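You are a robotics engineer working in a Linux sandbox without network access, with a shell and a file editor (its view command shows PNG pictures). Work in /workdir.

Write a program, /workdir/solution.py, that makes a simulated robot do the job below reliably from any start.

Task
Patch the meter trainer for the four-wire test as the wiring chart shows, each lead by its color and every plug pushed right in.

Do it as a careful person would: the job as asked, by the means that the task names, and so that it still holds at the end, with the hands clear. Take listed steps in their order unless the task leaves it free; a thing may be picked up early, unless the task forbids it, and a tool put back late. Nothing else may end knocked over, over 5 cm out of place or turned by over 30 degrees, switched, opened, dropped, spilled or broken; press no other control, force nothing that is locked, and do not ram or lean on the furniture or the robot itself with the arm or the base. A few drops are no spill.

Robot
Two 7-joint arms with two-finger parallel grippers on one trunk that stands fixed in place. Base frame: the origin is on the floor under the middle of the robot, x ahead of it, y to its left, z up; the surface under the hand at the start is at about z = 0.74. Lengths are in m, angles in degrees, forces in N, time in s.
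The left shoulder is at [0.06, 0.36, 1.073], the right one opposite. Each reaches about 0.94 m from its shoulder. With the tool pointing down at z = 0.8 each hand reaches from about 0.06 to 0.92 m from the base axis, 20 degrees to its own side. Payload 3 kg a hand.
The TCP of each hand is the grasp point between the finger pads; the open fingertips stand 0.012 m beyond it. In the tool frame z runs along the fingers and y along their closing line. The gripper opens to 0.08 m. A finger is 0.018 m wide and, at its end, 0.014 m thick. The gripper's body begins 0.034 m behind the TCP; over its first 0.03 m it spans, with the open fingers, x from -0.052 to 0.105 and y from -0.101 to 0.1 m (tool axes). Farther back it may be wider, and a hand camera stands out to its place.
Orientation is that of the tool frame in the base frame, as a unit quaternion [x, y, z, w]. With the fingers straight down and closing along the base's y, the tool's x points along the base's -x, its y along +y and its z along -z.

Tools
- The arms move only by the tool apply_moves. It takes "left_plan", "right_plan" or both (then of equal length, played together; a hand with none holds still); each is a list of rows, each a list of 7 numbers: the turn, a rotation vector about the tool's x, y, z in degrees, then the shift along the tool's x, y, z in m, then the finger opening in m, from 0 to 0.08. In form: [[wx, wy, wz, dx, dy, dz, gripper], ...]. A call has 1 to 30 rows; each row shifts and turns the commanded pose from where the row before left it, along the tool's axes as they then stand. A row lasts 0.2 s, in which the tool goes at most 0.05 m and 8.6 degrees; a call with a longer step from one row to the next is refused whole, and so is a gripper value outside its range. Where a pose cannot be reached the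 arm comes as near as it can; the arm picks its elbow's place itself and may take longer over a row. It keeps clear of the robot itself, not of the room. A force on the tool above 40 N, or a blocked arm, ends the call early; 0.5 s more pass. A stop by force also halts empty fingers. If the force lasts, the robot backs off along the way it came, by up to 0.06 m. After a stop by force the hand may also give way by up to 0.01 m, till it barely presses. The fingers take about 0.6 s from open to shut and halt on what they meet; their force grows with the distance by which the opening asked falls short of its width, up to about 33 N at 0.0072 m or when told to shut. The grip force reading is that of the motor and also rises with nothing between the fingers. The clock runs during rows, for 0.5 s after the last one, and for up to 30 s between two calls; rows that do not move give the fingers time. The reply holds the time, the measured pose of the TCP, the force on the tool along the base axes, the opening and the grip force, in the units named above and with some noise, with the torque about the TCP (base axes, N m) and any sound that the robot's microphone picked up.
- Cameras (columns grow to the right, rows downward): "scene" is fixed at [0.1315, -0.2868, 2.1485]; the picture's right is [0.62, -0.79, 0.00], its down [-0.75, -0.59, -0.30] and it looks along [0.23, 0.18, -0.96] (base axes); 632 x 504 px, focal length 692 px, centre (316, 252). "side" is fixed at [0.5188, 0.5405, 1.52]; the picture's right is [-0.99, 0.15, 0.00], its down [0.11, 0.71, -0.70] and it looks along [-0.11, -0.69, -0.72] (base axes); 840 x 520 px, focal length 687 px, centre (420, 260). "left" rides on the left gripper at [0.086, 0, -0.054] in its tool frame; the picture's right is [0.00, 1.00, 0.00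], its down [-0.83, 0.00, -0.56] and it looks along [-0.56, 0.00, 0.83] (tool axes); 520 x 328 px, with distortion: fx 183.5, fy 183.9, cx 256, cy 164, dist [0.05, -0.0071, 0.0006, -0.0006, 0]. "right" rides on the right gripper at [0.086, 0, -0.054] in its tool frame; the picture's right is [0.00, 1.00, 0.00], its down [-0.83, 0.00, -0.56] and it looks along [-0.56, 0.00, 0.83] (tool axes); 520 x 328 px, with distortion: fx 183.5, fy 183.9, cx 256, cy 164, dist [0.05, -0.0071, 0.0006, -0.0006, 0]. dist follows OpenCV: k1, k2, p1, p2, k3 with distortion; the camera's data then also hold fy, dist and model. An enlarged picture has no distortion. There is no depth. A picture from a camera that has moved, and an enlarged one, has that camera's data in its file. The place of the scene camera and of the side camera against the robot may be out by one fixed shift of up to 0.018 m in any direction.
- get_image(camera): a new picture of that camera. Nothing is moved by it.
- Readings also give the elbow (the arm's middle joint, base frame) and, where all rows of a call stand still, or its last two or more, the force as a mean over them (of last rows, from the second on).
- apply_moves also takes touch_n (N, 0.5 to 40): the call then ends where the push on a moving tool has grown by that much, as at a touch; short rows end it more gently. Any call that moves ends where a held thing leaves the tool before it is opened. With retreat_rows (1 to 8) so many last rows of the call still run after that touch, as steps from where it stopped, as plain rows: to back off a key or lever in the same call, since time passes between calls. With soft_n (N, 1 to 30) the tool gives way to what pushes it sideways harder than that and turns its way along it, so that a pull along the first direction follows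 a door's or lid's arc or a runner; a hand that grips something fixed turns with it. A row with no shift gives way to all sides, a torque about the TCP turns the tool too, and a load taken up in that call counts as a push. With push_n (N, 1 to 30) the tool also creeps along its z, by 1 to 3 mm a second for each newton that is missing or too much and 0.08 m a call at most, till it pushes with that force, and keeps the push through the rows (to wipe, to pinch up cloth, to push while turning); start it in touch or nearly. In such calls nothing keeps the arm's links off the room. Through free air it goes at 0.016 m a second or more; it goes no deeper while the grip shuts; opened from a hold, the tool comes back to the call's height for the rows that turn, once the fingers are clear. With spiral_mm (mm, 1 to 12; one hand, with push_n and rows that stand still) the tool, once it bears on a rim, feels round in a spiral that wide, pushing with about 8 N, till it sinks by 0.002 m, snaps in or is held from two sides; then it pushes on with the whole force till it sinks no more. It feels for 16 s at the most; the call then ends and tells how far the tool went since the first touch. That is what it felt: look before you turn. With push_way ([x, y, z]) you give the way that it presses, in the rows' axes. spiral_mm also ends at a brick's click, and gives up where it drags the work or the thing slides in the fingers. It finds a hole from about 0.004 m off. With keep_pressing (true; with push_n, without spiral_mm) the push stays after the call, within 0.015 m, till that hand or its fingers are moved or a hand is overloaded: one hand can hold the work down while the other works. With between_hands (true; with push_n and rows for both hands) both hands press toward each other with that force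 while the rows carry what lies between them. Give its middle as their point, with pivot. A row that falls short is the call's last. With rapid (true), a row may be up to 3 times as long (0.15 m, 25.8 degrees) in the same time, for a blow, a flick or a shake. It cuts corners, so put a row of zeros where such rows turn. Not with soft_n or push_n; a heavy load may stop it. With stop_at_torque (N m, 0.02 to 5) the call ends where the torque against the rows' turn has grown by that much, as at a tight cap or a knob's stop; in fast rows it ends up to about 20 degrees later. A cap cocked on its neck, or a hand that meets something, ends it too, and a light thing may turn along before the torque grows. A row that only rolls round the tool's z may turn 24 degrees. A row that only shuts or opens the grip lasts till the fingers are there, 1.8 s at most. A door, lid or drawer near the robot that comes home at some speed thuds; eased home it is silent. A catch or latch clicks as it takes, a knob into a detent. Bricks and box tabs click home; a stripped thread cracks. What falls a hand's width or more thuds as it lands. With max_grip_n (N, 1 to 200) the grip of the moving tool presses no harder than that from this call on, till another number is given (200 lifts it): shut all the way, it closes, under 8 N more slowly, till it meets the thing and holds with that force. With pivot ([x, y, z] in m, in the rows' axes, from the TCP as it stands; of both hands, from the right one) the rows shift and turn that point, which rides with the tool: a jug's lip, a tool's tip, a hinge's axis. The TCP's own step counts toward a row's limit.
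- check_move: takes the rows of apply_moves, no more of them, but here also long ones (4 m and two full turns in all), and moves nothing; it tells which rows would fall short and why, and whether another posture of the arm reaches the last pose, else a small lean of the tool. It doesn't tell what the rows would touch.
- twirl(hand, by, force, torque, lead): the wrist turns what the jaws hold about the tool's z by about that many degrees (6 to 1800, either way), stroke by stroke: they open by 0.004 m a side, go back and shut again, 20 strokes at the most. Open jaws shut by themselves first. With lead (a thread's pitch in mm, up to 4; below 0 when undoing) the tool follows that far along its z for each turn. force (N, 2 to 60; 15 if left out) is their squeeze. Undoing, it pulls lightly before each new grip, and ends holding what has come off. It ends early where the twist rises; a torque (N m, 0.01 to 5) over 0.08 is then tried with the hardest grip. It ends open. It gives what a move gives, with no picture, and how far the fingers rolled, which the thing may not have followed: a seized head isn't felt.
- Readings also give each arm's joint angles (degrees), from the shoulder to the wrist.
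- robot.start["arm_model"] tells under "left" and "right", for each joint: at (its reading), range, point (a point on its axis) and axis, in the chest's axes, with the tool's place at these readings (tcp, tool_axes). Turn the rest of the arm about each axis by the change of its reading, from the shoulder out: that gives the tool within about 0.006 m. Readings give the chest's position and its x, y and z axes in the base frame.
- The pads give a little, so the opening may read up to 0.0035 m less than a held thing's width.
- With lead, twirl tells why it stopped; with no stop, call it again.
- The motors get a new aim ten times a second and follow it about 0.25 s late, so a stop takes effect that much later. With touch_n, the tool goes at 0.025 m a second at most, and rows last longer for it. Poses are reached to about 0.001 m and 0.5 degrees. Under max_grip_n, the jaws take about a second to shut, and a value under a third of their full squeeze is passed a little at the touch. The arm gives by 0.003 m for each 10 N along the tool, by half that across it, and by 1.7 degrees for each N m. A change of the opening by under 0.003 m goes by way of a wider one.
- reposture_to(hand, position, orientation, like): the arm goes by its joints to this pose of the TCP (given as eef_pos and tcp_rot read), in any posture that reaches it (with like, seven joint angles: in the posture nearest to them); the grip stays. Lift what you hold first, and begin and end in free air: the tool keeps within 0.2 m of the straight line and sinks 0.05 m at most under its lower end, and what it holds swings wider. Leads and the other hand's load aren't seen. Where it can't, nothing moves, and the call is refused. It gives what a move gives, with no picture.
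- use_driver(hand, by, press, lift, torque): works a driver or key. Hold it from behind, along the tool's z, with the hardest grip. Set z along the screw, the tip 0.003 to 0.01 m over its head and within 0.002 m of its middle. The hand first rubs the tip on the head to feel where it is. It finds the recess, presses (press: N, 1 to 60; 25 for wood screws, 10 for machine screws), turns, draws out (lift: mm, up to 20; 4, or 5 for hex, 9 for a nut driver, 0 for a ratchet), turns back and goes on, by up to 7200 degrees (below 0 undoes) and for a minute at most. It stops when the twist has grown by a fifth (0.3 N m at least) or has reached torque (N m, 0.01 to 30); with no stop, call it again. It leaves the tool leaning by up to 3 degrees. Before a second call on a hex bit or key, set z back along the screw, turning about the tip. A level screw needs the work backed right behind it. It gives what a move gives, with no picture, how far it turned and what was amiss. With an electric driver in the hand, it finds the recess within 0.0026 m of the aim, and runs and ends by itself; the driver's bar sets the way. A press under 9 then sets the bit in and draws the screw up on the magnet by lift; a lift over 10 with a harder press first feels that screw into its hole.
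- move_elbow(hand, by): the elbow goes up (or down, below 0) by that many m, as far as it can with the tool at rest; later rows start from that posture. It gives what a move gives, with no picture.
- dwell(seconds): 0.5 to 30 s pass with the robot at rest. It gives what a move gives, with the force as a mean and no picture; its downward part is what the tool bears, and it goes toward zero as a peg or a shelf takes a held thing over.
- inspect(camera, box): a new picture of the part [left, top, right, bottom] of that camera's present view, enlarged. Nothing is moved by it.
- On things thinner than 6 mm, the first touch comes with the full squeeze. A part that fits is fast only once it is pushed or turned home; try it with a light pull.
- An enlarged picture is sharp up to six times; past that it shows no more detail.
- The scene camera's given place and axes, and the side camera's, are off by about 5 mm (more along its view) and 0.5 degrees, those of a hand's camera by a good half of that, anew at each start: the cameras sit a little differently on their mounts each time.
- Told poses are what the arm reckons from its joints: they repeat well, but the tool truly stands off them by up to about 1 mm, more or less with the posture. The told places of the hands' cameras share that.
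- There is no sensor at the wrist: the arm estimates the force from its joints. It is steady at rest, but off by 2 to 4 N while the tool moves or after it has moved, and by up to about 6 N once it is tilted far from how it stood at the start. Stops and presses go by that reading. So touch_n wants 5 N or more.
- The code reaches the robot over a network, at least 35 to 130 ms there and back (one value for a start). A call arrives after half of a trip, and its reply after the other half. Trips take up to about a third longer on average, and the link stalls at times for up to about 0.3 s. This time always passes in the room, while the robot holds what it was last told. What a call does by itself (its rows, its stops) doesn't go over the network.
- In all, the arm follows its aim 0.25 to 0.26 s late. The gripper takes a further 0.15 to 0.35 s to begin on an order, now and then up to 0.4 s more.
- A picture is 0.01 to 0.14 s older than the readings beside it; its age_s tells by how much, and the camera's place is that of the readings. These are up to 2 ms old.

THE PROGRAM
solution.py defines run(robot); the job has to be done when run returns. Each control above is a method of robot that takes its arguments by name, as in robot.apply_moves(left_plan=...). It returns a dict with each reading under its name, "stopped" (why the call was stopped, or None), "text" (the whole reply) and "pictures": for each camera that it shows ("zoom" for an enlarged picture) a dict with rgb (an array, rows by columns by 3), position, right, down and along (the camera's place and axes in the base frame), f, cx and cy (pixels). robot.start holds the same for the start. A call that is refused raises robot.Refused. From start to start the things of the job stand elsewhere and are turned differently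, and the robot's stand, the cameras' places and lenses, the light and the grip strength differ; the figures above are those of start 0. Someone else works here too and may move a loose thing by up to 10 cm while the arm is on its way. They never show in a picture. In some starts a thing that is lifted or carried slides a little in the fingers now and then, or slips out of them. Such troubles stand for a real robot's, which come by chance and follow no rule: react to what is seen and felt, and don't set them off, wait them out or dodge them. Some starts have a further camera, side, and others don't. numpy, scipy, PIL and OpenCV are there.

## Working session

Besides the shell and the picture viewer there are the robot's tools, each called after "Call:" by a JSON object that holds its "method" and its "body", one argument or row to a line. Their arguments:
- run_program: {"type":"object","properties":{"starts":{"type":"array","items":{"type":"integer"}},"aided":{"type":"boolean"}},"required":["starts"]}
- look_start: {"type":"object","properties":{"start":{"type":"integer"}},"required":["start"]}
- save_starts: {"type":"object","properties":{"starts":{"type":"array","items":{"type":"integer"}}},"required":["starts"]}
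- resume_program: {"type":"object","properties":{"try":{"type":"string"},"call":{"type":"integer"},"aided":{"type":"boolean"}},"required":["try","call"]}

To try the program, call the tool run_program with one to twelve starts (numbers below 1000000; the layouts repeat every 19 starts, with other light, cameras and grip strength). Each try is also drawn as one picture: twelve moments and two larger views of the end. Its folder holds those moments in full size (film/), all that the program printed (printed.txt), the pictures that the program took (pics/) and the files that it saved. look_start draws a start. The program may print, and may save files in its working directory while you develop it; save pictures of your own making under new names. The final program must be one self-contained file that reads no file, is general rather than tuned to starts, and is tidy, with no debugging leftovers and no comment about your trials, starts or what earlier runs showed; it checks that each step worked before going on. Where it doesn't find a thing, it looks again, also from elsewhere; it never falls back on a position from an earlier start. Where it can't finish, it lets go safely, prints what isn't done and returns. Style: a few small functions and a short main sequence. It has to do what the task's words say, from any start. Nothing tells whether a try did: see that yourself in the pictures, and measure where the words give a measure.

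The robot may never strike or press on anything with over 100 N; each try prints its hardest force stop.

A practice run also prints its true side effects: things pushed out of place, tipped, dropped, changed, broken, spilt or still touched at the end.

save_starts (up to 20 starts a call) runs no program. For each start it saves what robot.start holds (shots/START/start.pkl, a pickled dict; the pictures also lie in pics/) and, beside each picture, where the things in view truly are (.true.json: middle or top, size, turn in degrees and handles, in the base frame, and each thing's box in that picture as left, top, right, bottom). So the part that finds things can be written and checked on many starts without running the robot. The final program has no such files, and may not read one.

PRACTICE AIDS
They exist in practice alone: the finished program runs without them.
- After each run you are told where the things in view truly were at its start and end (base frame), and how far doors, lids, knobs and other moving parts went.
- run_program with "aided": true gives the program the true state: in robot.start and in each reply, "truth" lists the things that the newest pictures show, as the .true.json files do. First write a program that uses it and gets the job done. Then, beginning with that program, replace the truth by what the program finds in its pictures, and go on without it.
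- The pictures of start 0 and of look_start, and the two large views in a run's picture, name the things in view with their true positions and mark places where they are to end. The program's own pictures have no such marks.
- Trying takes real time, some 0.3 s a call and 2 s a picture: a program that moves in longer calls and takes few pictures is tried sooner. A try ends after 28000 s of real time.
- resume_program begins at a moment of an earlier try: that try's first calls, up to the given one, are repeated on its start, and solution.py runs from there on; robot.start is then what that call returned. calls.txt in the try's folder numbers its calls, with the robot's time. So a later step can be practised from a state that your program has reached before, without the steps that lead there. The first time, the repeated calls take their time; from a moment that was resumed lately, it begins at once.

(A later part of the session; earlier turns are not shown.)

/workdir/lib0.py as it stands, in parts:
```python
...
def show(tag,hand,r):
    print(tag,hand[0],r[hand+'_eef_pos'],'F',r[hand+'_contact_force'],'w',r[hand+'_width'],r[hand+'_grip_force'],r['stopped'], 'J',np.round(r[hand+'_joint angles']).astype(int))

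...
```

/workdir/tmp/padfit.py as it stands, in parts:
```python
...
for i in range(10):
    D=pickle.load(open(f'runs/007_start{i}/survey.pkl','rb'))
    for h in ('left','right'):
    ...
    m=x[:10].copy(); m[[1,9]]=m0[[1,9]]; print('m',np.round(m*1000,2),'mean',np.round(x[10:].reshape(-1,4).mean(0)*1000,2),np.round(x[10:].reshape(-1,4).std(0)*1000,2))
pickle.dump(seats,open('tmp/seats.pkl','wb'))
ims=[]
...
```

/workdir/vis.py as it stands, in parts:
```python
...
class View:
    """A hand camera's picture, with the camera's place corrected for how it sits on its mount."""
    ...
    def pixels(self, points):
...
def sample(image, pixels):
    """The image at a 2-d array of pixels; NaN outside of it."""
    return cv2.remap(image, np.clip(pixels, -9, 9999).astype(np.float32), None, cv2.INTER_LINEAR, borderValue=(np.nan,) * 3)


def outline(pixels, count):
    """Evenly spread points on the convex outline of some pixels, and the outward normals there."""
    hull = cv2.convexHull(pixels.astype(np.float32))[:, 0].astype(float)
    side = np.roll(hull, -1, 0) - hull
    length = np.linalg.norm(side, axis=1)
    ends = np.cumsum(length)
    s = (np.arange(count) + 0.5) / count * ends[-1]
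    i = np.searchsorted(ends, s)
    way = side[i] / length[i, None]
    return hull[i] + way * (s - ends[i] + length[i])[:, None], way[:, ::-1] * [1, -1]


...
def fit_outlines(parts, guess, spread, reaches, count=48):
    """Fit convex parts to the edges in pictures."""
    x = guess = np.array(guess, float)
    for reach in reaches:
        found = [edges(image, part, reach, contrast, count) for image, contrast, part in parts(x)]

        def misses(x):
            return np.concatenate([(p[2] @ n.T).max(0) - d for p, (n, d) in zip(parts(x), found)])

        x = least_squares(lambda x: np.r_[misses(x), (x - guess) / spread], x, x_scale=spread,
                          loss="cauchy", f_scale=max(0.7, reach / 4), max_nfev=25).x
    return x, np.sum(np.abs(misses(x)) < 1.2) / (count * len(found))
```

View /workdir/tmp/a.png

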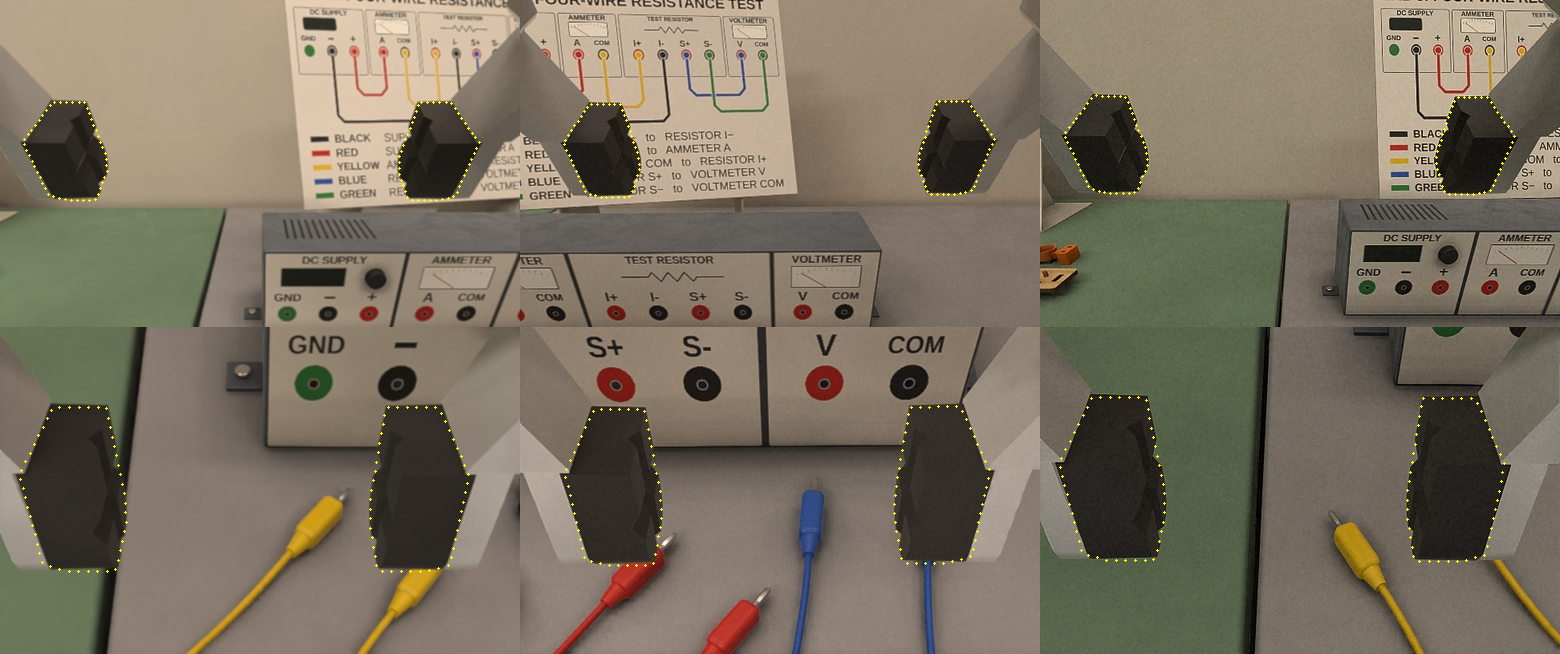

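```bash
cd /workdir; python3 - <<'EOF'
import pickle, cv2, numpy as np, sys
sys.path.insert(0,'.')
from vis import *
seats=pickle.load(open('tmp/seats.pkl','rb'))
for i in range(10):
    D=pickle.load(open(f'runs/007_start{i}/survey.pkl','rb'))
    for k,h in enumerate(('left','right')):
        v=View(D[h]['full']['pictures'][h],seats[2*i+k]); T=D[h]['full']['truth']; T=T['things'] if isinstance(T,dict) else T
        o={}
        for t in T:
            if 'plug' in t['name']:
                c=np.array(t['centre']); a=np.radians(t['yaw']); 
                px=v.pixels(np.array([[c+[0,0,.003],c+0.03*np.array([np.cos(a),np.sin(a),0])]]))
                s=sample(v.rgb,px)[0]
                if np.isfinite(s).all(): o[t['name'][:3]]=s[0]; o.setdefault('tab',s[1])
        print(i,h[0],' '.join(f"{n}{tuple(int(x) for x in o[n])}".replace(' ','') for n in sorted(o)))
EOF
```

```text
0 l bla(55,50,44) gre(53,100,51) tab(114,106,95) yel(184,142,28)
0 r bla(42,37,31) blu(49,70,118) gre(47,99,46) red(154,43,33) tab(111,101,92) yel(179,137,23)
1 l bla(41,36,31) gre(53,106,52) tab(116,106,98) yel(205,158,30)
1 r bla(41,37,33) blu(40,63,116) gre(54,103,51) red(156,43,34) tab(116,104,96) yel(182,141,35)
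2 l bla(40,39,33) gre(40,84,40) red(118,31,25) tab(116,107,98) yel(191,152,30)
2 r bla(39,36,34) blu(47,74,134) gre(48,100,52) red(147,41,34) tab(119,114,109) yel(196,159,30)
3 l bla(41,35,30) gre(46,87,43) red(131,38,30) tab(113,103,93) yel(187,143,25)
3 r bla(46,39,35) blu(47,70,123) gre(51,104,51) red(151,41,31) tab(127,117,109) yel(180,140,27)
4 l bla(35,32,29) blu(54,76,128) gre(42,89,44) red(120,31,24) tab(116,109,102) yel(181,144,33)
4 r bla(35,31,28) blu(47,72,124) gre(50,103,51) red(155,43,33) tab(116,106,97) yel(165,129,31)
5 l bla(63,53,47) gre(62,114,57) tab(150,132,120) yel(238,177,39)
5 r bla(56,49,43) blu(63,91,155) gre(67,126,64) red(190,54,41) tab(158,143,130) yel(234,178,31)
6 l bla(53,46,41) gre(49,98,48) tab(118,107,98) yel(196,149,21)
6 r bla(45,41,38) blu(45,69,124) gre(52,104,52) red(156,44,35) tab(126,117,107)
7 l bla(57,49,42) blu(67,86,138) gre(66,131,64) red(172,52,41) tab(160,148,134) yel(245,193,43)
7 r bla(44,40,35) blu(52,76,133) gre(56,109,56) red(170,47,35) tab(135,125,115) yel(183,143,36)
8 l bla(43,38,33) blu(45,60,93) gre(49,100,49) red(148,43,31) tab(122,114,103) yel(193,154,28)
8 r bla(40,37,33) blu(37,59,100) gre(41,93,45) red(137,41,33) tab(113,111,102)
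9 l bla(27,25,21) blu(30,47,80) gre(36,77,38) red(109,29,22) tab(41,66,37) yel(149,122,30)
9 r bla(42,39,33) blu(44,69,116) gre(51,104,52) red(145,46,35) tab(47,96,48) yel(184,150,47)
```

```bash
cd /workdir; cat > core.py <<'EOF'
"""Patch the meter trainer for the four-wire test, plug by plug, guided by the hand cameras."""
import itertools

import cv2
import numpy as np
from scipy.optimize import least_squares
from scipy.spatial.transform import Rotation as Rot

# The panel's jacks from left to right: distance from the first one, and the ring's colour.
JACKS = {
    "SUPPLY GND": (0.0, "green"), "SUPPLY -": (0.0430, "black"), "SUPPLY +": (0.0853, "red"),
    "AMMETER A": (0.1427, "red"), "AMMETER COM": (0.1858, "black"),
    "RESISTOR I+": (0.2491, "red"), "RESISTOR I-": (0.2934, "black"),
    "RESISTOR S+": (0.3375, "red"), "RESISTOR S-": (0.3815, "black"),
    "VOLTMETER V": (0.4440, "red"), "VOLTMETER COM": (0.4870, "black"),
}
CHART = {
    "black": ("SUPPLY -", "RESISTOR I-"),
    "red": ("SUPPLY +", "AMMETER A"),
    "yellow": ("AMMETER COM", "RESISTOR I+"),
    "blue": ("RESISTOR S+", "VOLTMETER V"),
    "green": ("RESISTOR S-", "VOLTMETER COM"),
}
HANDS = {"left": 1, "right": -1}
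TABLE_Z, JACK_HEIGHT, RING_RADIUS = 0.74, 0.038, 0.0095
PLUG_HALF, PLUG_FRONT, PLUG_REAR, PIN_TIP = 0.006, 0.013, -0.017, 0.027
TILT = 30
SEAT_SPREAD = np.array([0.003, 0.003, 0.005, 1e-4, 1e-4, 0.005])


# ---------------------------------------------------------------- geometry

def frame(x=0.0, y=0.0, z=0.0, yaw=0.0, pitch=0.0):
    """A pose whose x axis heads `yaw` degrees to the left and `pitch` degrees up."""
    pose = np.eye(4)
    pose[:3, :3] = Rot.from_euler("ZY", [yaw, -pitch], degrees=True).as_matrix()
    pose[:3, 3] = x, y, z
    return pose


def tool(x=0.0, y=0.0, z=0.0, tilt=0.0):
    """A tool pose with the fingers down and `tilt` degrees forward, and the camera behind them."""
    return frame(x, y, z, pitch=tilt) @ np.diag([-1.0, 1, -1, 1])


def place(pose, points):
    return np.asarray(points) @ pose[:3, :3].T + pose[:3, 3]


def heading(pose):
    return np.degrees(np.arctan2(pose[1, 0], pose[0, 0]))


def box(xs, ys, zs):
    return np.array(list(itertools.product(xs, ys, zs)))


def ring(radius, count=32):
    a = np.linspace(0, 2 * np.pi, count, endpoint=False)
    return radius * np.stack([0 * a, np.cos(a), np.sin(a)], 1)


def rounded_body(r=0.003):
    corners = box((PLUG_REAR + r, PLUG_FRONT - r), (r - PLUG_HALF, PLUG_HALF - r), (r - PLUG_HALF, PLUG_HALF - r))
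    ways = box(*[(0, 1, 2)] * 3)[1:]
    ways = ways / np.linalg.norm(ways, axis=1, keepdims=True)
    return np.vstack([c + r * ways * np.sign(c) for c in corners])


BODY = rounded_body()
PAD = np.array([(-8.4, 0, -5.7), (-8.4, 7.8, -5.7), (9, 0, -5.7), (9, 9, -5.7), (9, 0, 9), (9, 8.7, 9), (8.3, 0, 10.8),
                (8.3, 7.5, 10.8), (6.5, 0, 11.5), (6.5, 7.5, 11.5), (-8.4, 0, 9), (-5.9, 0, 11.5)]) / 1000


# ---------------------------------------------------------------- pictures

class View:
    """A hand camera's picture; `seat` is how far the camera truly sits from its told place."""

    def __init__(self, pic, seat=np.zeros(6)):
        self.pic, self.rgb = pic, pic["rgb"].astype(np.float32)
        self.told = np.eye(4)
        self.told[:3] = np.column_stack([pic[k] for k in ("right", "down", "along", "position")])
        self.reseat(seat)

    def reseat(self, seat):
        self.at = place(self.told, seat[:3])
        self.axes = self.told[:3, :3] @ Rot.from_rotvec(seat[3:]).as_matrix()
        return self

    def pixels(self, points):
        pic, c = self.pic, (points - self.at) @ self.axes
        x, y = np.moveaxis(c[..., :2] / np.maximum(c[..., 2:], 1e-3), -1, 0)
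        k1, k2, p1, p2 = pic.get("dist", np.zeros(4))[:4]
        r = np.minimum(x * x + y * y, 4.0)
        k = 1 + k1 * r + k2 * r * r
        u = x * k + 2 * p1 * x * y + p2 * (r + 2 * x * x)
        v = y * k + 2 * p2 * x * y + p1 * (r + 2 * y * y)
        return np.stack([pic["cx"] + pic["f"] * u, pic["cy"] + pic.get("fy", pic["f"]) * v], -1) - 0.5

    def tint(self, colour):
        """How much each pixel is of that colour, from 0 to 1."""
        r, g, b = np.moveaxis(self.rgb + 6, -1, 0)
        top = self.rgb.max(2) + 6
        ratio, low, high = {
            "red": lambda: (r / np.maximum(g, b), 1.45, 2.2),
            "yellow": lambda: (np.minimum(r, g) / b, 1.4, 2.4),
            "green": lambda: (g / np.maximum(r, b), 1.0, 1.6),
            "blue": lambda: (b / np.maximum(r, g), 1.0, 1.4),
            "black": lambda: (-np.maximum(top, 2.5 * (top - self.rgb.min(2))) / np.percentile(top, 65), -0.8, -0.42),
        }[colour]()
        return np.clip((ratio - low) / (high - low), 0, 1).astype(np.float32)


def sample(image, pixels):
    """The image at a 2-d array of pixels; NaN outside of it."""
    return cv2.remap(image, np.clip(pixels, -9, 9999).astype(np.float32), None, cv2.INTER_LINEAR,
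                     borderValue=(np.nan,) * 3)


def outline(pixels, count):
    """Evenly spread points on the convex outline of some pixels, and the outward normals there."""
    hull = cv2.convexHull(pixels.astype(np.float32))[:, 0].astype(float)
    side = np.roll(hull, -1, 0) - hull
    length = np.linalg.norm(side, axis=1)
    ends = np.cumsum(length)
    s = (np.arange(count) + 0.5) / count * ends[-1]
    i = np.searchsorted(ends, s)
    way = side[i] / length[i, None]
    return hull[i] + way * (s - ends[i] + length[i])[:, None], way[:, ::-1] * [1, -1]


def edges(tint, pixels, reach, count):
    """Where the tint drops near the outline of the pixels: outward normals, and distances along them."""
    on, normal = outline(pixels, count)
    steps = np.arange(-reach - 2, reach + 2.1, 0.5)
    line = on[:, None] + steps[:, None] * normal[:, None]
    profile = sum(sample(tint, line + k * normal[:, None, ::-1] * [1, -1]) for k in (-1, 0, 1)) / 3
    drop = np.nan_to_num(profile[:, :-6] - profile[:, 6:])
    best = 1 + np.argmax((drop * (1 - 0.5 * (steps[3:-3] / (reach + 1)) ** 2))[:, 1:-1], 1)
    window = np.take_along_axis(drop, np.clip(best[:, None] + np.arange(-3, 4), 0, drop.shape[1] - 1), 1)
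    weight = np.maximum(window - 0.5 * window[:, 3:4], 0) + 1e-9
    offset = steps[best + 3] + 0.5 * weight @ np.arange(-3, 4) / weight.sum(1)
    clear = window[:, 3] > 0.2
    return normal[clear], (np.sum(on * normal, 1) + offset)[clear]


def fit_outlines(parts, guess, spread, reaches, count=48):
    """Fit x so that the convex parts(x), pairs of a tint and pixels, lie on the edges of their tints.

    Returns x and the share of the outlines that lies on an edge.
    """
    x = guess = np.array(guess, float)
    spread = np.array(spread, float)

    def misses(x):
        return np.concatenate([(pixels @ normal.T).max(0) - far for (_, pixels), (normal, far) in zip(parts(x), found)])

    def residuals(x):
        miss = misses(x)
        return np.r_[miss / (1 + (miss / max(0.8, reach / 4)) ** 2) ** 0.4, (x - guess) / spread]

    for reach in reaches:
        found = [edges(tint, pixels, reach, count) for tint, pixels in parts(x)]
        x = least_squares(residuals, x, x_scale=spread, max_nfev=20).x
    return x, np.sum(np.abs(misses(x)) < 1.3) / (count * len(found))


def plan_view(views, colour, grid):
    """The tint at each point of a grid, as a mean over the views that show it."""
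    seen = np.array([sample(view.tint(colour), view.pixels(grid)) for view in views])
    return np.nansum(seen, 0) / np.maximum(np.isfinite(seen).sum(0), 1)


def grid_of(pose, xs, ys, cell):
    x, y = np.meshgrid(np.arange(*xs, cell), np.arange(*ys, cell), indexing="ij")
    return place(pose, np.stack([x, y, 0 * x], -1))


def match(pattern, yaws, cell):
    """For each cell, the best score of a turned pattern of (map, x, y, weight) and the yaw that gives it."""
    best, best_yaw = -np.inf, 0
    for yaw in yaws:
        shifts = np.rint(place(frame(yaw=yaw), [(x, y, 0) for _, x, y, _ in pattern])[:, :2] / cell).astype(int)
        score = sum(weight * np.roll(plan, -shift, (0, 1)) for (plan, _, _, weight), shift in zip(pattern, shifts))
        best, best_yaw = np.maximum(best, score), np.where(score > best, yaw, best_yaw)
    return best, best_yaw


def seat_camera(pic, mount, opening):
    """How far the camera sits from its told place, from where it shows the two finger pads."""
    view = View(pic)
    dark = view.tint("black")
    pads = [place(view.told @ mount, (PAD + [0, opening / 2, 0]) * [1, side, 1]) for side in (1, -1)]

    def parts(seat):
        return [(dark, view.reseat(seat).pixels(pad)) for pad in pads]

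    guesses = [(0, y, z, 0, 0, 0) for y in (-0.003, 0.003) for z in (-0.004, 0.004)]
    return max((fit_outlines(parts, g, SEAT_SPREAD, (20, 10, 5, 3)) for g in guesses), key=lambda fit: fit[1])


def spot_panel(views, cell=0.0025):
    """The rough pose of the panel: its origin at the first jack, x into it. Also how well the rings match."""
    grid = grid_of(frame(z=TABLE_Z + JACK_HEIGHT), (0.3, 1.1), (-0.9, 0.9), cell)
    plans = {c: cv2.blur(plan_view(views, c, grid), (3, 3)) for c in ("red", "black", "green")}
    pattern = [(plans[c], 0, -s + dy, w / len(JACKS)) for s, c in JACKS.values()
               for dy, w in ((0, 1), (0.02, -0.5), (-0.02, -0.5))]
    score, yaws = match(pattern, np.arange(-40, 40.1, 1), cell)
    best = np.unravel_index(score.argmax(), score.shape)
    return frame(*grid[best], yaws[best]), score[best]


def fit_panel(views, panel, spread, reaches):
    """The pose of the panel, fitted to the rings that the views show."""
    rings = []
    for view in views:
        tints = {c: view.tint(c) for c in ("red", "black", "green")}
        for s, colour in JACKS.values():
            points = ring(RING_RADIUS) - [0, s, 0]
            if np.isfinite(sample(tints[colour], view.pixels(place(panel, points))[None])).mean() > 0.4:
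                rings.append((view, tints[colour], points))
    if not rings:
        return panel, 0.0
    middle = np.mean([points.mean(0) for _, _, points in rings], 0)

    def pose(x):
        return panel @ frame(*middle) @ frame(*x) @ frame(*-middle)

    def parts(x):
        moved = pose(x)
        return [(tint, view.pixels(place(moved, points))) for view, tint, points in rings]

    x, share = fit_outlines(parts, np.zeros(4), spread, reaches, 24)
    return pose(x), share


def spot_plugs(view, colour, panel, xs, ys, cell=0.0015):
    """Rough poses of what looks like a loose plug of that colour in a patch of the table, the best first."""
    level = panel @ frame(z=PLUG_HALF + 0.002 - JACK_HEIGHT)
    grid = grid_of(level, xs, ys, cell)
    plan = plan_view([view], colour, grid)
    body = [(x, y, 1 / 18) for x in np.linspace(-0.014, 0.010, 6) for y in (-0.0036, 0, 0.0036)]
    flanks = [(x, y, -1 / 12) for x in np.linspace(-0.014, 0.010, 6) for y in (-0.011, 0.011)]
    ends = [(-0.023, 0, 0.12), (-0.033, 0, 0.06), (0.020, 0, -0.2), (0.024, 0, -0.1)]
    ends += [(-0.028, y, -0.15) for y in (-0.007, 0.007)]
    score, yaws = match([(plan, *p) for p in body + flanks + ends], range(-180, 180, 10), cell)
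    found = []
    while score.max() > 0.45 and len(found) < 4:
        best = np.unravel_index(score.argmax(), score.shape)
        found.append((score[best], frame(*grid[best] - [0, 0, 0.002], heading(panel) + yaws[best])))
        for along in (-0.01, 0, 0.01):
            score[np.linalg.norm(grid - place(found[-1][1], (along, 0, 0)), axis=2) < 0.012] = 0
    return found


def fit_plug(view, colour, plug, spread, reaches):
    """The pose of a plug, fitted to its body's outline; spread is for x, y, z, yaw and pitch."""
    tint = view.tint(colour)
    x, share = fit_outlines(lambda x: [(tint, view.pixels(place(plug @ frame(*x), BODY)))], np.zeros(5), spread, reaches)
    return plug @ frame(*x), share
EOF
cat > tmp/t1.py <<'EOF'
import sys,time; sys.path.insert(0,'.')
from core import *
import pickle
np.set_printoptions(suppress=True,linewidth=200)
old=pickle.load(open('tmp/seats.pkl','rb'))
def pose_of(r,h):
    T=np.eye(4); T[:3,:3]=Rot.from_quat(r[h+'_tcp_rot']).as_matrix(); T[:3,3]=r[h+'_eef_pos']; return T
for i in range(10):
    D=pickle.load(open(f'runs/007_start{i}/survey.pkl','rb')); st=pickle.load(open(f'shots/{i}/start.pkl','rb'))
    V=[];Z=[]; t=time.time(); o=''
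    for k,h in enumerate(HANDS):
        mount=np.linalg.inv(View(st['pictures'][h]).told)@pose_of(st,h)
        seat,q=seat_camera(D[h]['zoom']['pictures']['zoom'],mount,0.08)
        o+=f' {np.round((seat-old[2*i+k])[:3]*1000,1)} {q:.2f}'
        V.append(View(D[h]['full']['pictures'][h],seat)); Z.append(View(D[h]['zoom']['pictures']['zoom'],seat))
    t1=time.time()
    P,sc=spot_panel(V); t2=time.time()
    P2,q=fit_panel(V,P,[.01,.01,.005,2],(3,2))
    P3,q3=fit_panel(Z,P2,[.01,.01,.005,2],(4,2))
    print(i,o,'|',np.round(P[:3,3],3),round(heading(P),1),round(sc,2),np.round(P2[:3,3],4),round(heading(P2),1),round(q,2),np.round(P3[:3,3],4),round(heading(P3),1),round(q3,2),np.round([t1-t,t2-t1,time.time()-t2],1))
EOF
python3 tmp/t1.py
```

```text
0  [0.  0.4 0.1] 0.74 [-0.   0.2 -0.2] 0.64 | [0.568 0.125 0.778] 0.0 0.97 [0.5663 0.1237 0.7794] -0.0 0.82 [0.5663 0.1237 0.7794] -0.0 0.0 [0.5 0.6 0.3]
1  [-0.1  0.3 -0.1] 0.77 [-0.1  0.4  0.1] 0.73 | [0.623 0.172 0.778] 0.0 0.97 [0.6194 0.1717 0.7784] 0.2 0.91 [0.6199 0.1712 0.7793] -0.2 0.97 [0.5 0.6 0.4]
2  [0.1 0.3 0. ] 0.67 [ 0.   0.4 -0.1] 0.73 | [0.67  0.122 0.778] 0.0 0.98 [0.6683 0.121  0.781 ] 0.1 0.8 [0.6658 0.1222 0.782 ] 0.1 0.9 [0.5 0.8 0.6]
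3  [-0.   0.3 -0.1] 0.76 [-0.1  0.2 -0.3] 0.74 | [0.668 0.175 0.778] 0.0 0.98 [0.665  0.1741 0.7789] 0.2 0.9 [0.6659 0.1737 0.7793] -0.3 0.89 [0.4 0.7 0.4]
4  [-0.1  0.5  0.1] 0.73 [-0.   0.4  0.1] 0.67 | [0.715 0.172 0.778] 1.0 0.93 [0.7142 0.1748 0.7804] 0.4 0.81 [0.7148 0.1749 0.7798] 0.2 0.65 [0.5 0.6 0.4]
5  [-0.   0.4  0.1] 0.75 [0.  0.5 0. ] 0.76 | [0.668 0.122 0.778] 0.0 0.97 [0.6668 0.1224 0.7786] 0.1 0.87 [0.667  0.1225 0.7791] -0.5 0.95 [0.5 0.6 0.4]
6  [-0.1  0.3 -0.3] 0.74 [0.  0.4 0. ] 0.68 | [0.568 0.17  0.778] 0.0 0.98 [0.5668 0.1713 0.7798] 0.0 0.98 [0.5668 0.1713 0.7798] 0.0 0.0 [0.5 0.6 0.3]
7  [-0.   0.3 -0.1] 0.76 [-0.   0.4  0.1] 0.71 | [0.768 0.272 0.778] 0.0 0.98 [0.7663 0.2718 0.7802] -0.2 0.98 [0.7653 0.2714 0.7806] -0.2 0.97 [0.5 0.7 0.4]
8  [0.  0.4 0.1] 0.73 [-0.   0.4 -0.1] 0.76 | [0.665 0.272 0.778] 0.0 0.97 [0.665  0.273  0.7787] -0.1 0.82 [0.6654 0.2727 0.7801] -0.5 0.83 [0.4 0.6 0.5]
9  [0.1 0.4 0.1] 0.77 [0.  0.4 0.2] 0.62 | [0.718 0.27  0.778] 0.0 0.99 [0.7187 0.2709 0.7804] -0.5 0.85 [0.7148 0.2707 0.7802] 0.0 0.84 [0.5 0.6 0.4]
```

```bash
cd /workdir; sed -i 's/TABLE_Z, JACK_HEIGHT, RING_RADIUS = 0.74, 0.038/TABLE_Z, JACK_HEIGHT, RING_RADIUS = 0.74, 0.040/' core.py; cat > rig.py <<'EOF'


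# ---------------------------------------------------------------- the arms

class Arm:
    """One arm with its gripper and camera."""

    def __init__(self, robot, hand):
        self.robot, self.hand, self.side = robot, hand, HANDS[hand]
        self.reading = robot.start
        self.aim, self.opening = self.pose(), self.read("width")
        self.mount = np.linalg.inv(View(robot.start["pictures"][hand]).told) @ self.aim
        self.seat = np.zeros(6)

    def read(self, name):
        return self.reading[f"{self.hand}_{name}"]

    def pose(self):
        pose = frame(*self.read("eef_pos"))
        pose[:3, :3] = Rot.from_quat(self.read("tcp_rot")).as_matrix()
        return pose

    def rows(self, goals, step):
        """Rows that lead in straight lines through the goals."""
        rows, start = [], self.aim
        for goal in goals:
            turn = Rot.from_matrix(start[:3, :3].T @ goal[:3, :3]).as_rotvec(degrees=True)
            shift = start[:3, :3].T @ (goal[:3, 3] - start[:3, 3])
            count = int(max(np.linalg.norm(shift) / step, np.linalg.norm(turn) / (200 * step))) + 1
            for i in range(count):
                along = Rot.from_rotvec(-turn * i / count, degrees=True).apply(shift / count)
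                rows.append([*map(float, turn / count), *map(float, along), self.opening])
            start = goal
        return rows

    def play(self, rows, **options):
        self.reading = self.robot.apply_moves(**{self.hand + "_plan": rows}, **options)
        if self.reading["stopped"] or "push_n" in options:
            self.aim = self.pose()
        return not self.reading["stopped"]

    def move(self, *goals, step=0.04, **options):
        """Go through the goals; tells whether the last one was reached."""
        rows = self.rows(goals, step)
        self.aim = goals[-1]
        if not all(self.play(rows[i:i + 30], **options) for i in range(0, len(rows), 30)):
            return False
        off = np.linalg.inv(self.aim) @ self.pose()
        if np.linalg.norm(off[:3, 3]) < 0.004 and Rot.from_matrix(off[:3, :3]).magnitude() < np.radians(2):
            return True
        self.aim = self.pose()
        return False

    def grip(self, opening, **options):
        self.opening = opening
        return self.play([[0, 0, 0, 0, 0, 0, opening]] * 4, **options)

    def look(self, points=None):
        """A new view, enlarged to take in just the points if some are given."""
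        if points is None:
            return View(self.robot.get_image(camera=self.hand)["pictures"][self.hand], self.seat)
        view = View(self.robot.start["pictures"][self.hand])
        view.told = self.pose() @ np.linalg.inv(self.mount)
        size = view.rgb.shape[1::-1]
        pixels = view.reseat(self.seat).pixels(points)
        low = np.clip(pixels.min(0), 0, np.subtract(size, 40))
        high = np.clip(pixels.max(0), low + 40, size)
        reply = self.robot.inspect(camera=self.hand, box=[int(v) for v in (*low, *high)])
        return View(reply["pictures"]["zoom"], self.seat)

    def calibrate(self):
        view = self.look(place(self.pose(), box((-0.016, 0.016), (-0.06, 0.06), (-0.012, 0.018))))
        self.seat, share = seat_camera(view.pic, self.mount, self.read("width"))
        return share
EOF
cat > dbg.py <<'EOF'


# ---- debugging aids (not part of the final program)
import pickle as _pk, time as _time
LOG = []
def fmt(T):
    p = np.degrees(np.arcsin(np.clip(T[2, 0], -1, 1)))
    return "(%.4f %.4f %.4f y%.1f p%.1f)" % (*T[:3, 3], heading(T), p)
class Spy:
    def __init__(self, robot):
        self._r = robot; self.start = robot.start; self.Refused = robot.Refused; self.truth = []; self.n = 0
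    def __getattr__(self, name):
        f = getattr(self._r, name)
        def call(**k):
            r = f(**k); self.n += 1
            if r.get("truth"):
                t = r["truth"]; self.truth = t["things"] if isinstance(t, dict) else t
            if name in ("get_image", "inspect"):
                LOG.append((self.n, k, next(iter(r["pictures"].values())), r.get("truth")))
            elif name == "check_move":
                print("   #%d check: %s" % (self.n, r["text"][:300].replace("\n", " | ")))
            else:
                h = k.get("hand") or ("left" if "left_plan" in k else "right")
                extra = [l for l in r["text"].split("\n") if not l.startswith(("left", "right", "chest", "time"))]
                opts = {a: b for a, b in k.items() if "plan" not in a and a != "push_way"}
                print("   #%d %s %s %s F%s w%s J%s %s %s" % (self.n, name[:5], h[0], r[h + "_eef_pos"], r[h + "_contact_force"], r[h + "_width"],
                      np.round(r[h + "_joint angles"]).astype(int).tolist(), opts or "", " | ".join(extra)[:260]))
            return r
        return call
    def true_plug(self, colour, near):
        T = [t for t in self.truth if t["name"] == colour + " banana plug"]
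        if not T: return None
        t = min(T, key=lambda t: np.linalg.norm(np.array(t["centre"]) - near))
        return t["centre"], t["yaw"] + 90, t["tilt"]
def save_log():
    _pk.dump(LOG, open("log.pkl", "wb"))
EOF
cat core.py rig.py dbg.py > solution.py; cat >> solution.py <<'EOF'
GRIP = tool(-0.006, 0, 0.010, TILT)
def up(pose, dz): return frame(z=dz) @ pose
def run(robot):
    robot = Spy(robot)
    arms = {h: Arm(robot, h) for h in HANDS}
    views = []
    for a in arms.values():
        a.move(tool(0.40, 0.22 * a.side, 0.97, 25)); print('calib', a.calibrate(), a.seat); views.append(a.look())
    panel, sc = spot_panel(views); panel, q = fit_panel(views, panel, [.01, .01, .005, 2], (3, 2)); print(fmt(panel), sc, q)
    arms['left'].move(tool(0.4, 0.5, 1.0))
    a = arms['right']
    for i in range(4): print(a.look().told[:3,3])
    a.move(panel @ tool(-0.125, -0.3, 0.15, -10)); v = a.look()
    found = spot_plugs(v, 'green', panel, (-0.35, 0.0), (-0.8, 0.3)); print([(round(s,2), fmt(p)) for s, p in found])
    plug = min(found, key=lambda f: f[1][1,3])[1]
    a.opening = 0.026
    a.move(frame(*plug[:3, 3], heading(panel)) @ tool(0.035, 0, 0.135))
    v = a.look(place(plug, box((-0.04, 0.04), (-0.04, 0.04), (0,))))
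    plug, q = fit_plug(v, 'green', plug, [.005, .005, .001, 10, 2], (20, 8, 3)); print(fmt(plug), q, robot.true_plug('green', plug[:3,3]))
    plug = frame(*plug[:2,3], panel[2,3]-JACK_HEIGHT+PLUG_HALF, heading(plug))
    g = plug @ GRIP
    a.move(up(g, 0.11), up(g, 0.01)); a.move(up(g, -0.004), step=0.003, touch_n=5)
    a.move(up(a.pose(), 0.001)); a.grip(0.0); a.move(up(a.aim, 0.05), step=0.02)
    jack = panel @ frame(0, -JACKS['RESISTOR S-'][0])
    pre = jack @ frame(-PIN_TIP - 0.02, 0, -0.016) @ GRIP
    a.move(up(pre, 0.05), pre, step=0.02)
    v = a.look(place(jack, box((0,), (-0.08, 0.08), (-0.05, 0.02))))
    tcp = v.told @ a.mount
    held, q = fit_plug(v, 'green', tcp @ np.linalg.inv(GRIP), [.003, .0005, .003, 1, 4], (12, 5, 3)); print('held', fmt(held), q, robot.true_plug('green', held[:3,3]))
    near, q = fit_panel([v], panel, [.002, .002, .002, 0.3], (8, 4, 2)); print('panel', fmt(near), q)
    jack = near @ frame(0, -JACKS['RESISTOR S-'][0]); print('jack', fmt(jack))
    hold = np.linalg.inv(held) @ tcp; print('hold', fmt(np.linalg.inv(hold @ np.linalg.inv(GRIP))))
    for dy, dz in [(0,0),(1,0),(-1,0),(0,1),(0,-1),(2,0),(-2,0),(0,2),(0,-2)]:
        print('---', dy, dz)
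        j = jack @ frame(0, dy/1000, dz/1000)
        a.move(j @ frame(-PIN_TIP - 0.005) @ hold, step=0.02)
        for n in (6, 12, 20):
            a.move(j @ frame(-PLUG_FRONT + 0.006) @ hold, step=0.002, touch_n=n)
            p = a.pose() @ np.linalg.inv(hold); print('depth', n, round(1000*((np.linalg.inv(jack) @ p)[0,3] + PIN_TIP),1))
        v = a.look(place(jack, box((0,), (-0.06, 0.06), (-0.03, 0.03)))); print('true', robot.true_plug('green', p[:3,3]))
        a.move(a.aim @ np.linalg.inv(hold) @ frame(-0.018) @ hold, step=0.003)
    save_log()
EOF
```

```text
(no output)
```

Call:
{"method": "run_program", "body": {
  "starts": [0],
  "aided": true
}}

```text
start 0: the program ran to its end; ended at 107 s after 78 calls; force stops 0; side effects: none; picture: runs/008_start0/film.png
truly, at the start (base frame, m): black patch lead middle [0.296, -0.057, 0.742]; black banana plug middle [0.411, -0.001, 0.746], turned -78.0 degrees; black banana plug middle [0.424, -0.06, 0.746], turned -78.0 degrees; red patch lead middle [0.319, -0.266, 0.744]; red banana plug middle [0.432, -0.222, 0.746], turned -86.0 degrees; red banana plug middle [0.45, -0.276, 0.746], turned -81.0 degrees; yellow patch lead middle [0.32, 0.078, 0.742]; yellow banana plug middle [0.436, 0.131, 0.746], turned -79.0 degrees; yellow banana plug middle [0.447, 0.072, 0.746], turned -79.0 degrees; blue patch lead middle [0.422, -0.488, 0.742]; blue banana plug middle [0.519, -0.405, 0.746], turned -63.0 degrees; blue banana plug middle [0.546, -0.459, 0.746], turned -63.0 degrees; green patch lead middle [0.369, -0.176, 0.744]; green banana plug middle [0.479, -0.108, 0.746], turned -70.0 degrees; green banana plug middle [0.495, -0.165, 0.746], turned -77.0 degrees; wiring chart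 middle [0.85, -0.182, 0.921], turned -103.0 degrees
truly, at the end (base frame, m): black patch lead middle [0.296, -0.057, 0.742]; black banana plug middle [0.411, -0.001, 0.746], turned -78.0 degrees; black banana plug middle [0.424, -0.06, 0.746], turned -78.0 degrees; red patch lead middle [0.319, -0.266, 0.744]; red banana plug middle [0.432, -0.222, 0.746], turned -86.0 degrees; red banana plug middle [0.45, -0.276, 0.746], turned -81.0 degrees; yellow patch lead middle [0.32, 0.078, 0.742]; yellow banana plug middle [0.436, 0.131, 0.746], turned -79.0 degrees; yellow banana plug middle [0.447, 0.072, 0.746], turned -79.0 degrees; blue patch lead middle [0.422, -0.488, 0.742]; blue banana plug middle [0.519, -0.405, 0.746], turned -63.0 degrees; blue banana plug middle [0.546, -0.459, 0.746], turned -63.0 degrees; green patch lead middle [0.369, -0.176, 0.744]; green banana plug middle [0.479, -0.108, 0.746], turned -70.0 degrees; green banana plug middle [0.495, -0.165, 0.746], turned -77.0 degrees; wiring chart middle [0.85, -0.182, 0.921], turned -103.0 degrees
0 apply r [0.5348, -0.257, 0.7887] F[0.9, -0.4, -1.8] w0.0 J[102, 75, -67, 141, 126, 44, -55]  
--- -2 0
   #61 apply r [0.528, -0.2609, 0.7887] F[1.4, -0.3, -2.1] w0.0 J[102, 75, -67, 142, 127, 44, -56]  
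   #62 apply r [0.551, -0.2608, 0.7896] F[-1.8, 1.9, -0.7] w0.0 J[99, 76, -67, 139, 125, 44, -55] {'touch_n': 6} stopped in row 13 (right hand): the force on the tool changed by as much as was asked; the commanded pose now lies on the row's line, as far along as the tool got
depth 6 18.2
   #63 apply r [0.5513, -0.261, 0.7905] F[-7.1, -0.7, 0.4] w0.0 J[99, 76, -67, 139, 124, 44, -55] {'touch_n': 12} 
depth 12 18.4
   #64 apply r [0.5513, -0.261, 0.7905] F[-7.3, -0.6, 0.5] w0.0 J[99, 76, -67, 139, 124, 44, -55] {'touch_n': 20} 
depth 20 18.4
true ([0.495, -0.165, 0.746], 13.0, 90)
   #66 apply r [0.5355, -0.261, 0.7889] F[1.0, -0.1, -2.5] w0.0 J[101, 75, -67, 141, 125, 44, -56]  
--- 0 2
   #67 apply r [0.5284, -0.2592, 0.7916] F[0.0, -0.5, -1.0] w0.0 J[102, 74, -67, 142, 125, 43, -55]  
   #68 apply r [0.5513, -0.2592, 0.7912] F[-0.8, -0.5, -1.9] w0.0 J[99, 75, -67, 139, 123, 43, -55] {'touch_n': 6} stopped in row 13 (right hand): the force on the tool changed by as much as was asked; the commanded pose now lies on the row's line, as far along as the tool got
depth 6 18.4
   #69 apply r [0.5513, -0.2592, 0.7911] F[-7.0, -0.9, -2.3] w0.0 J[99, 75, -67, 139, 124, 43, -55] {'touch_n': 12} 
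depth 12 18.4
   #70 apply r [0.5513, -0.2592, 0.7911] F[-7.4, -0.5, -2.2] w0.0 J[99, 75, -67, 139, 124, 43, -55] {'touch_n': 20} 
depth 20 18.4
true ([0.495, -0.165, 0.746], 13.0, 90)
   #72 apply r [0.5346, -0.2587, 0.7918] F[0.9, -0.6, -0.7] w0.0 J[101, 74, -67, 141, 125, 42, -56]  
--- 0 -2
   #73 apply r [0.5281, -0.2585, 0.7885] F[-0.3, -0.2, -1.8] w0.0 J[102, 74, -66, 142, 126, 42, -56]  
   #74 apply r [0.5479, -0.2588, 0.788] F[-1.1, -0.4, 0.2] w0.0 J[99, 75, -67, 139, 125, 42, -56] {'touch_n': 6} stopped in row 12 (right hand): the force on the tool changed by as much as was asked; the commanded pose now lies on the row's line, as far along as the tool got
depth 6 15.1
   #75 apply r [0.5511, -0.2584, 0.7897] F[-6.5, 0.6, 2.2] w0.0 J[99, 75, -67, 139, 125, 42, -56] {'touch_n': 12} 
depth 12 18.3
   #76 apply r [0.5511, -0.2584, 0.7898] F[-6.3, 0.4, 2.5] w0.0 J[99, 75, -67, 139, 125, 42, -56] {'touch_n': 20} 
depth 20 18.3
true ([0.495, -0.165, 0.746], 13.0, 90)
   #78 apply r [0.5351, -0.2588, 0.7875] F[1.1, -0.4, -1.4] w0.0 J[100, 74, -66, 141, 125, 42, -56]
```

```bash
cd /workdir; d=$(ls -d runs/* | tail -1); echo $d; sed 's/ J\[[^]]*\]//; s/stopped in row \([0-9]*\).*changed by as much.*/TOUCH\1/' $d/printed.txt | cut -c1-200 | head -90
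```

```text
runs/008_start0
   #1 apply l [0.3996, 0.2198, 0.9695] F[2.5, -0.4, 0.1] w0.08  
calib 0.75 [ 1.10577200e-03 -7.92009269e-04  4.03873142e-03  2.61381435e-07
 -8.83739933e-07 -1.49387060e-03]
   #4 apply r [0.3998, -0.2198, 0.9694] F[0.1, -0.7, -2.0] w0.08  
calib 0.7604166666666666 [ 4.73275085e-03  1.17081025e-03  4.13288556e-03  8.84904133e-07
 -8.07993664e-07 -3.60777060e-03]
(0.5665 0.1236 0.7789 y-0.0 p0.0) 0.9828577324597523 0.7916666666666666
   #7 apply l [0.3998, 0.5004, 0.9994] F[0.1, 1.9, -0.5] w0.08  
[ 0.3004 -0.2208  0.9815]
[ 0.3004 -0.2208  0.9815]
[ 0.3004 -0.2208  0.9815]
[ 0.3004 -0.2208  0.9815]
   #12 apply r [0.4412, -0.176, 0.9292] F[-0.3, -0.9, -0.6] w0.08  
[(np.float64(1.17), '(0.4790 -0.1079 0.7449 y20.0 p0.0)'), (np.float64(1.14), '(0.4955 -0.1649 0.7449 y10.0 p0.0)'), (np.float64(0.79), '(0.4745 -0.1724 0.7449 y-160.0 p-0.0)'), (np.float64(0.74), '(0
   #14 apply r [0.5093, -0.1723, 0.8793] F[-0.6, -1.3, -0.1] w0.026  
(0.4744 -0.1721 0.7449 y-160.0 p-0.0) 0.20833333333333334 ([0.495, -0.165, 0.746], 13.0, 90)
   #16 apply r [0.4824, -0.1713, 0.8661] F[-2.1, -0.9, -1.2] w0.026  
   #17 apply r [0.482, -0.1735, 0.8618] F[-1.1, -0.3, -1.9] w0.026 {'touch_n': 5} 
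   #18 apply r [0.481, -0.1762, 0.8563] F[-1.9, -1.1, -2.0] w0.026 {'touch_n': 5} 
   #19 apply r [0.4812, -0.1761, 0.8576] F[-2.2, -1.7, -1.9] w0.026  
   #20 apply r [0.4812, -0.1761, 0.8576] F[-1.8, -1.6, -2.0] w0.0  
   #21 apply r [0.4812, -0.1758, 0.9069] F[-0.4, -1.8, -0.9] w0.0  
   #22 apply r [0.5069, -0.2424, 0.8389] F[-0.7, 1.3, -0.6] w0.0  
   #23 apply r [0.5125, -0.2574, 0.7721] F[-0.9, 0.1, -0.9] w0.0  
held (0.5182 -0.2574 0.7619 y-0.1 p0.0) 0.0 ([0.495, -0.165, 0.746], 13.0, 90)
panel (0.5655 0.1228 0.7799 y0.1 p0.0) 0.7083333333333334
jack (0.5658 -0.2587 0.7799 y0.1 p0.0)
hold (-0.0000 -0.0000 -0.0000 y0.0 p0.0)
--- 0 0
   #25 apply r [0.5274, -0.2577, 0.7897] F[-1.1, 0.7, -1.5] w0.0  
   #26 apply r [0.5512, -0.2582, 0.7902] F[0.2, -0.4, -1.0] w0.0 {'touch_n': 6} TOUCH13
depth 6 18.4
   #27 apply r [0.5512, -0.2585, 0.7901] F[-5.3, -0.1, 1.5] w0.0 {'touch_n': 12} 
depth 12 18.3
   #28 apply r [0.5512, -0.2585, 0.7901] F[-5.1, -0.1, 1.2] w0.0 {'touch_n': 20} 
depth 20 18.3
true ([0.495, -0.165, 0.746], 13.0, 90)
   #30 apply r [0.5346, -0.2585, 0.7893] F[-0.5, -0.5, -0.8] w0.0  
--- 1 0
   #31 apply r [0.5275, -0.2577, 0.7891] F[0.5, 0.8, -1.8] w0.0  
   #32 apply r [0.5506, -0.2577, 0.7899] F[-1.4, 1.0, 0.6] w0.0 {'touch_n': 6} TOUCH13
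depth 6 17.8
   #33 apply r [0.5512, -0.2576, 0.7902] F[-6.1, -0.2, 1.7] w0.0 {'touch_n': 12} 
depth 12 18.4
   #34 apply r [0.5512, -0.2576, 0.7902] F[-5.7, -0.4, 1.6] w0.0 {'touch_n': 20} 
depth 20 18.4
true ([0.495, -0.165, 0.746], 13.0, 90)
   #36 apply r [0.5353, -0.2574, 0.7892] F[0.4, -1.1, -2.6] w0.0  
--- -1 0
   #37 apply r [0.5282, -0.2598, 0.7889] F[-0.1, 0.6, -1.6] w0.0  
   #38 apply r [0.5509, -0.2594, 0.7899] F[-1.6, 0.2, 0.2] w0.0 {'touch_n': 6} TOUCH13
depth 6 18.1
   #39 apply r [0.551, -0.2593, 0.7902] F[-7.3, 1.7, 1.7] w0.0 {'touch_n': 12} 
depth 12 18.1
   #40 apply r [0.551, -0.2593, 0.7902] F[-7.3, 1.6, 1.8] w0.0 {'touch_n': 20} 
depth 20 18.1
true ([0.495, -0.165, 0.746], 13.0, 90)
   #42 apply r [0.5351, -0.26, 0.7893] F[0.6, -0.2, -1.8] w0.0  
--- 0 1
   #43 apply r [0.5279, -0.259, 0.7908] F[0.8, -0.3, -2.1] w0.0  
   #44 apply r [0.5511, -0.2584, 0.7907] F[0.8, -0.3, -2.2] w0.0 {'touch_n': 6} TOUCH13
depth 6 18.2
   #45 apply r [0.5511, -0.2587, 0.7907] F[-6.4, 3.1, -2.4] w0.0 {'touch_n': 12} 
depth 12 18.2
   #46 apply r [0.5511, -0.2587, 0.7907] F[-6.5, 2.8, -2.2] w0.0 {'touch_n': 20} 
depth 20 18.2
true ([0.495, -0.165, 0.746], 13.0, 90)
   #48 apply r [0.5352, -0.2594, 0.791] F[0.0, 0.3, -1.3] w0.0  
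--- 0 -1
   #49 apply r [0.5284, -0.2594, 0.7881] F[0.4, -1.3, -1.1] w0.0  
   #50 apply r [0.5504, -0.2595, 0.7894] F[0.1, -0.1, 0.5] w0.0 {'touch_n': 6} TOUCH13
depth 6 17.6
   #51 apply r [0.5509, -0.2591, 0.7894] F[-5.7, -1.0, 2.7] w0.0 {'touch_n': 12} 
depth 12 18.1
   #52 apply r [0.5509, -0.2591, 0.7894] F[-5.7, -0.9, 2.6] w0.0 {'touch_n': 20} 
depth 20 18.1
true ([0.495, -0.165, 0.746], 13.0, 90)
   #54 apply r [0.5345, -0.2593, 0.7882] F[0.4, -0.5, -1.1] w0.0  
--- 2 0
   #55 apply r [0.5279, -0.2563, 0.7891] F[0.6, -0.9, -2.0] w0.0  
   #56 apply r [0.551, -0.2562, 0.79] F[-2.0, -0.4, 1.8] w0.0 {'touch_n': 6} TOUCH13
depth 6 18.2
   #57 apply r [0.5511, -0.2562, 0.7901] F[-7.1, 1.7, 2.1] w0.0 {'touch_n': 12} 
depth 12 18.3
   #58 apply r [0.5511, -0.2562, 0.7901] F[-7.1, 1.7, 2.0] w0.0 {'touch_n': 20} 
depth 20 18.3
true ([0.495, -0.165, 0.746], 13.0, 90)
   #60 apply r [0.5348, -0.257, 0.7887] F[0.9, -0.4, -1.8] w0.0  
--- -2 0
   #61 apply r [0.528, -0.2609, 0.7887] F[1.4, -0.3, -2.1] w0.0  
```

```bash
cd /workdir; sed -i "s/plug = min(found, key=lambda f: f\[1\]\[1,3\])\[1\]/plug = found[1][1]/; /for i in range(4): print/d" solution.py
cat > pr.sh <<'EOF'
#!/bin/bash
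# pr.sh [dir]: compact print
d=${1:-$(ls -dt /workdir/runs/* | head -1)}
sed 's/ J\[[^]]*\]//; s/stopped in row \([0-9]*\).*changed by as much.*/TOUCH\1/' $d/printed.txt | cut -c1-${2:-220}
EOF
chmod +x pr.sh
```

```text
(no output)
```

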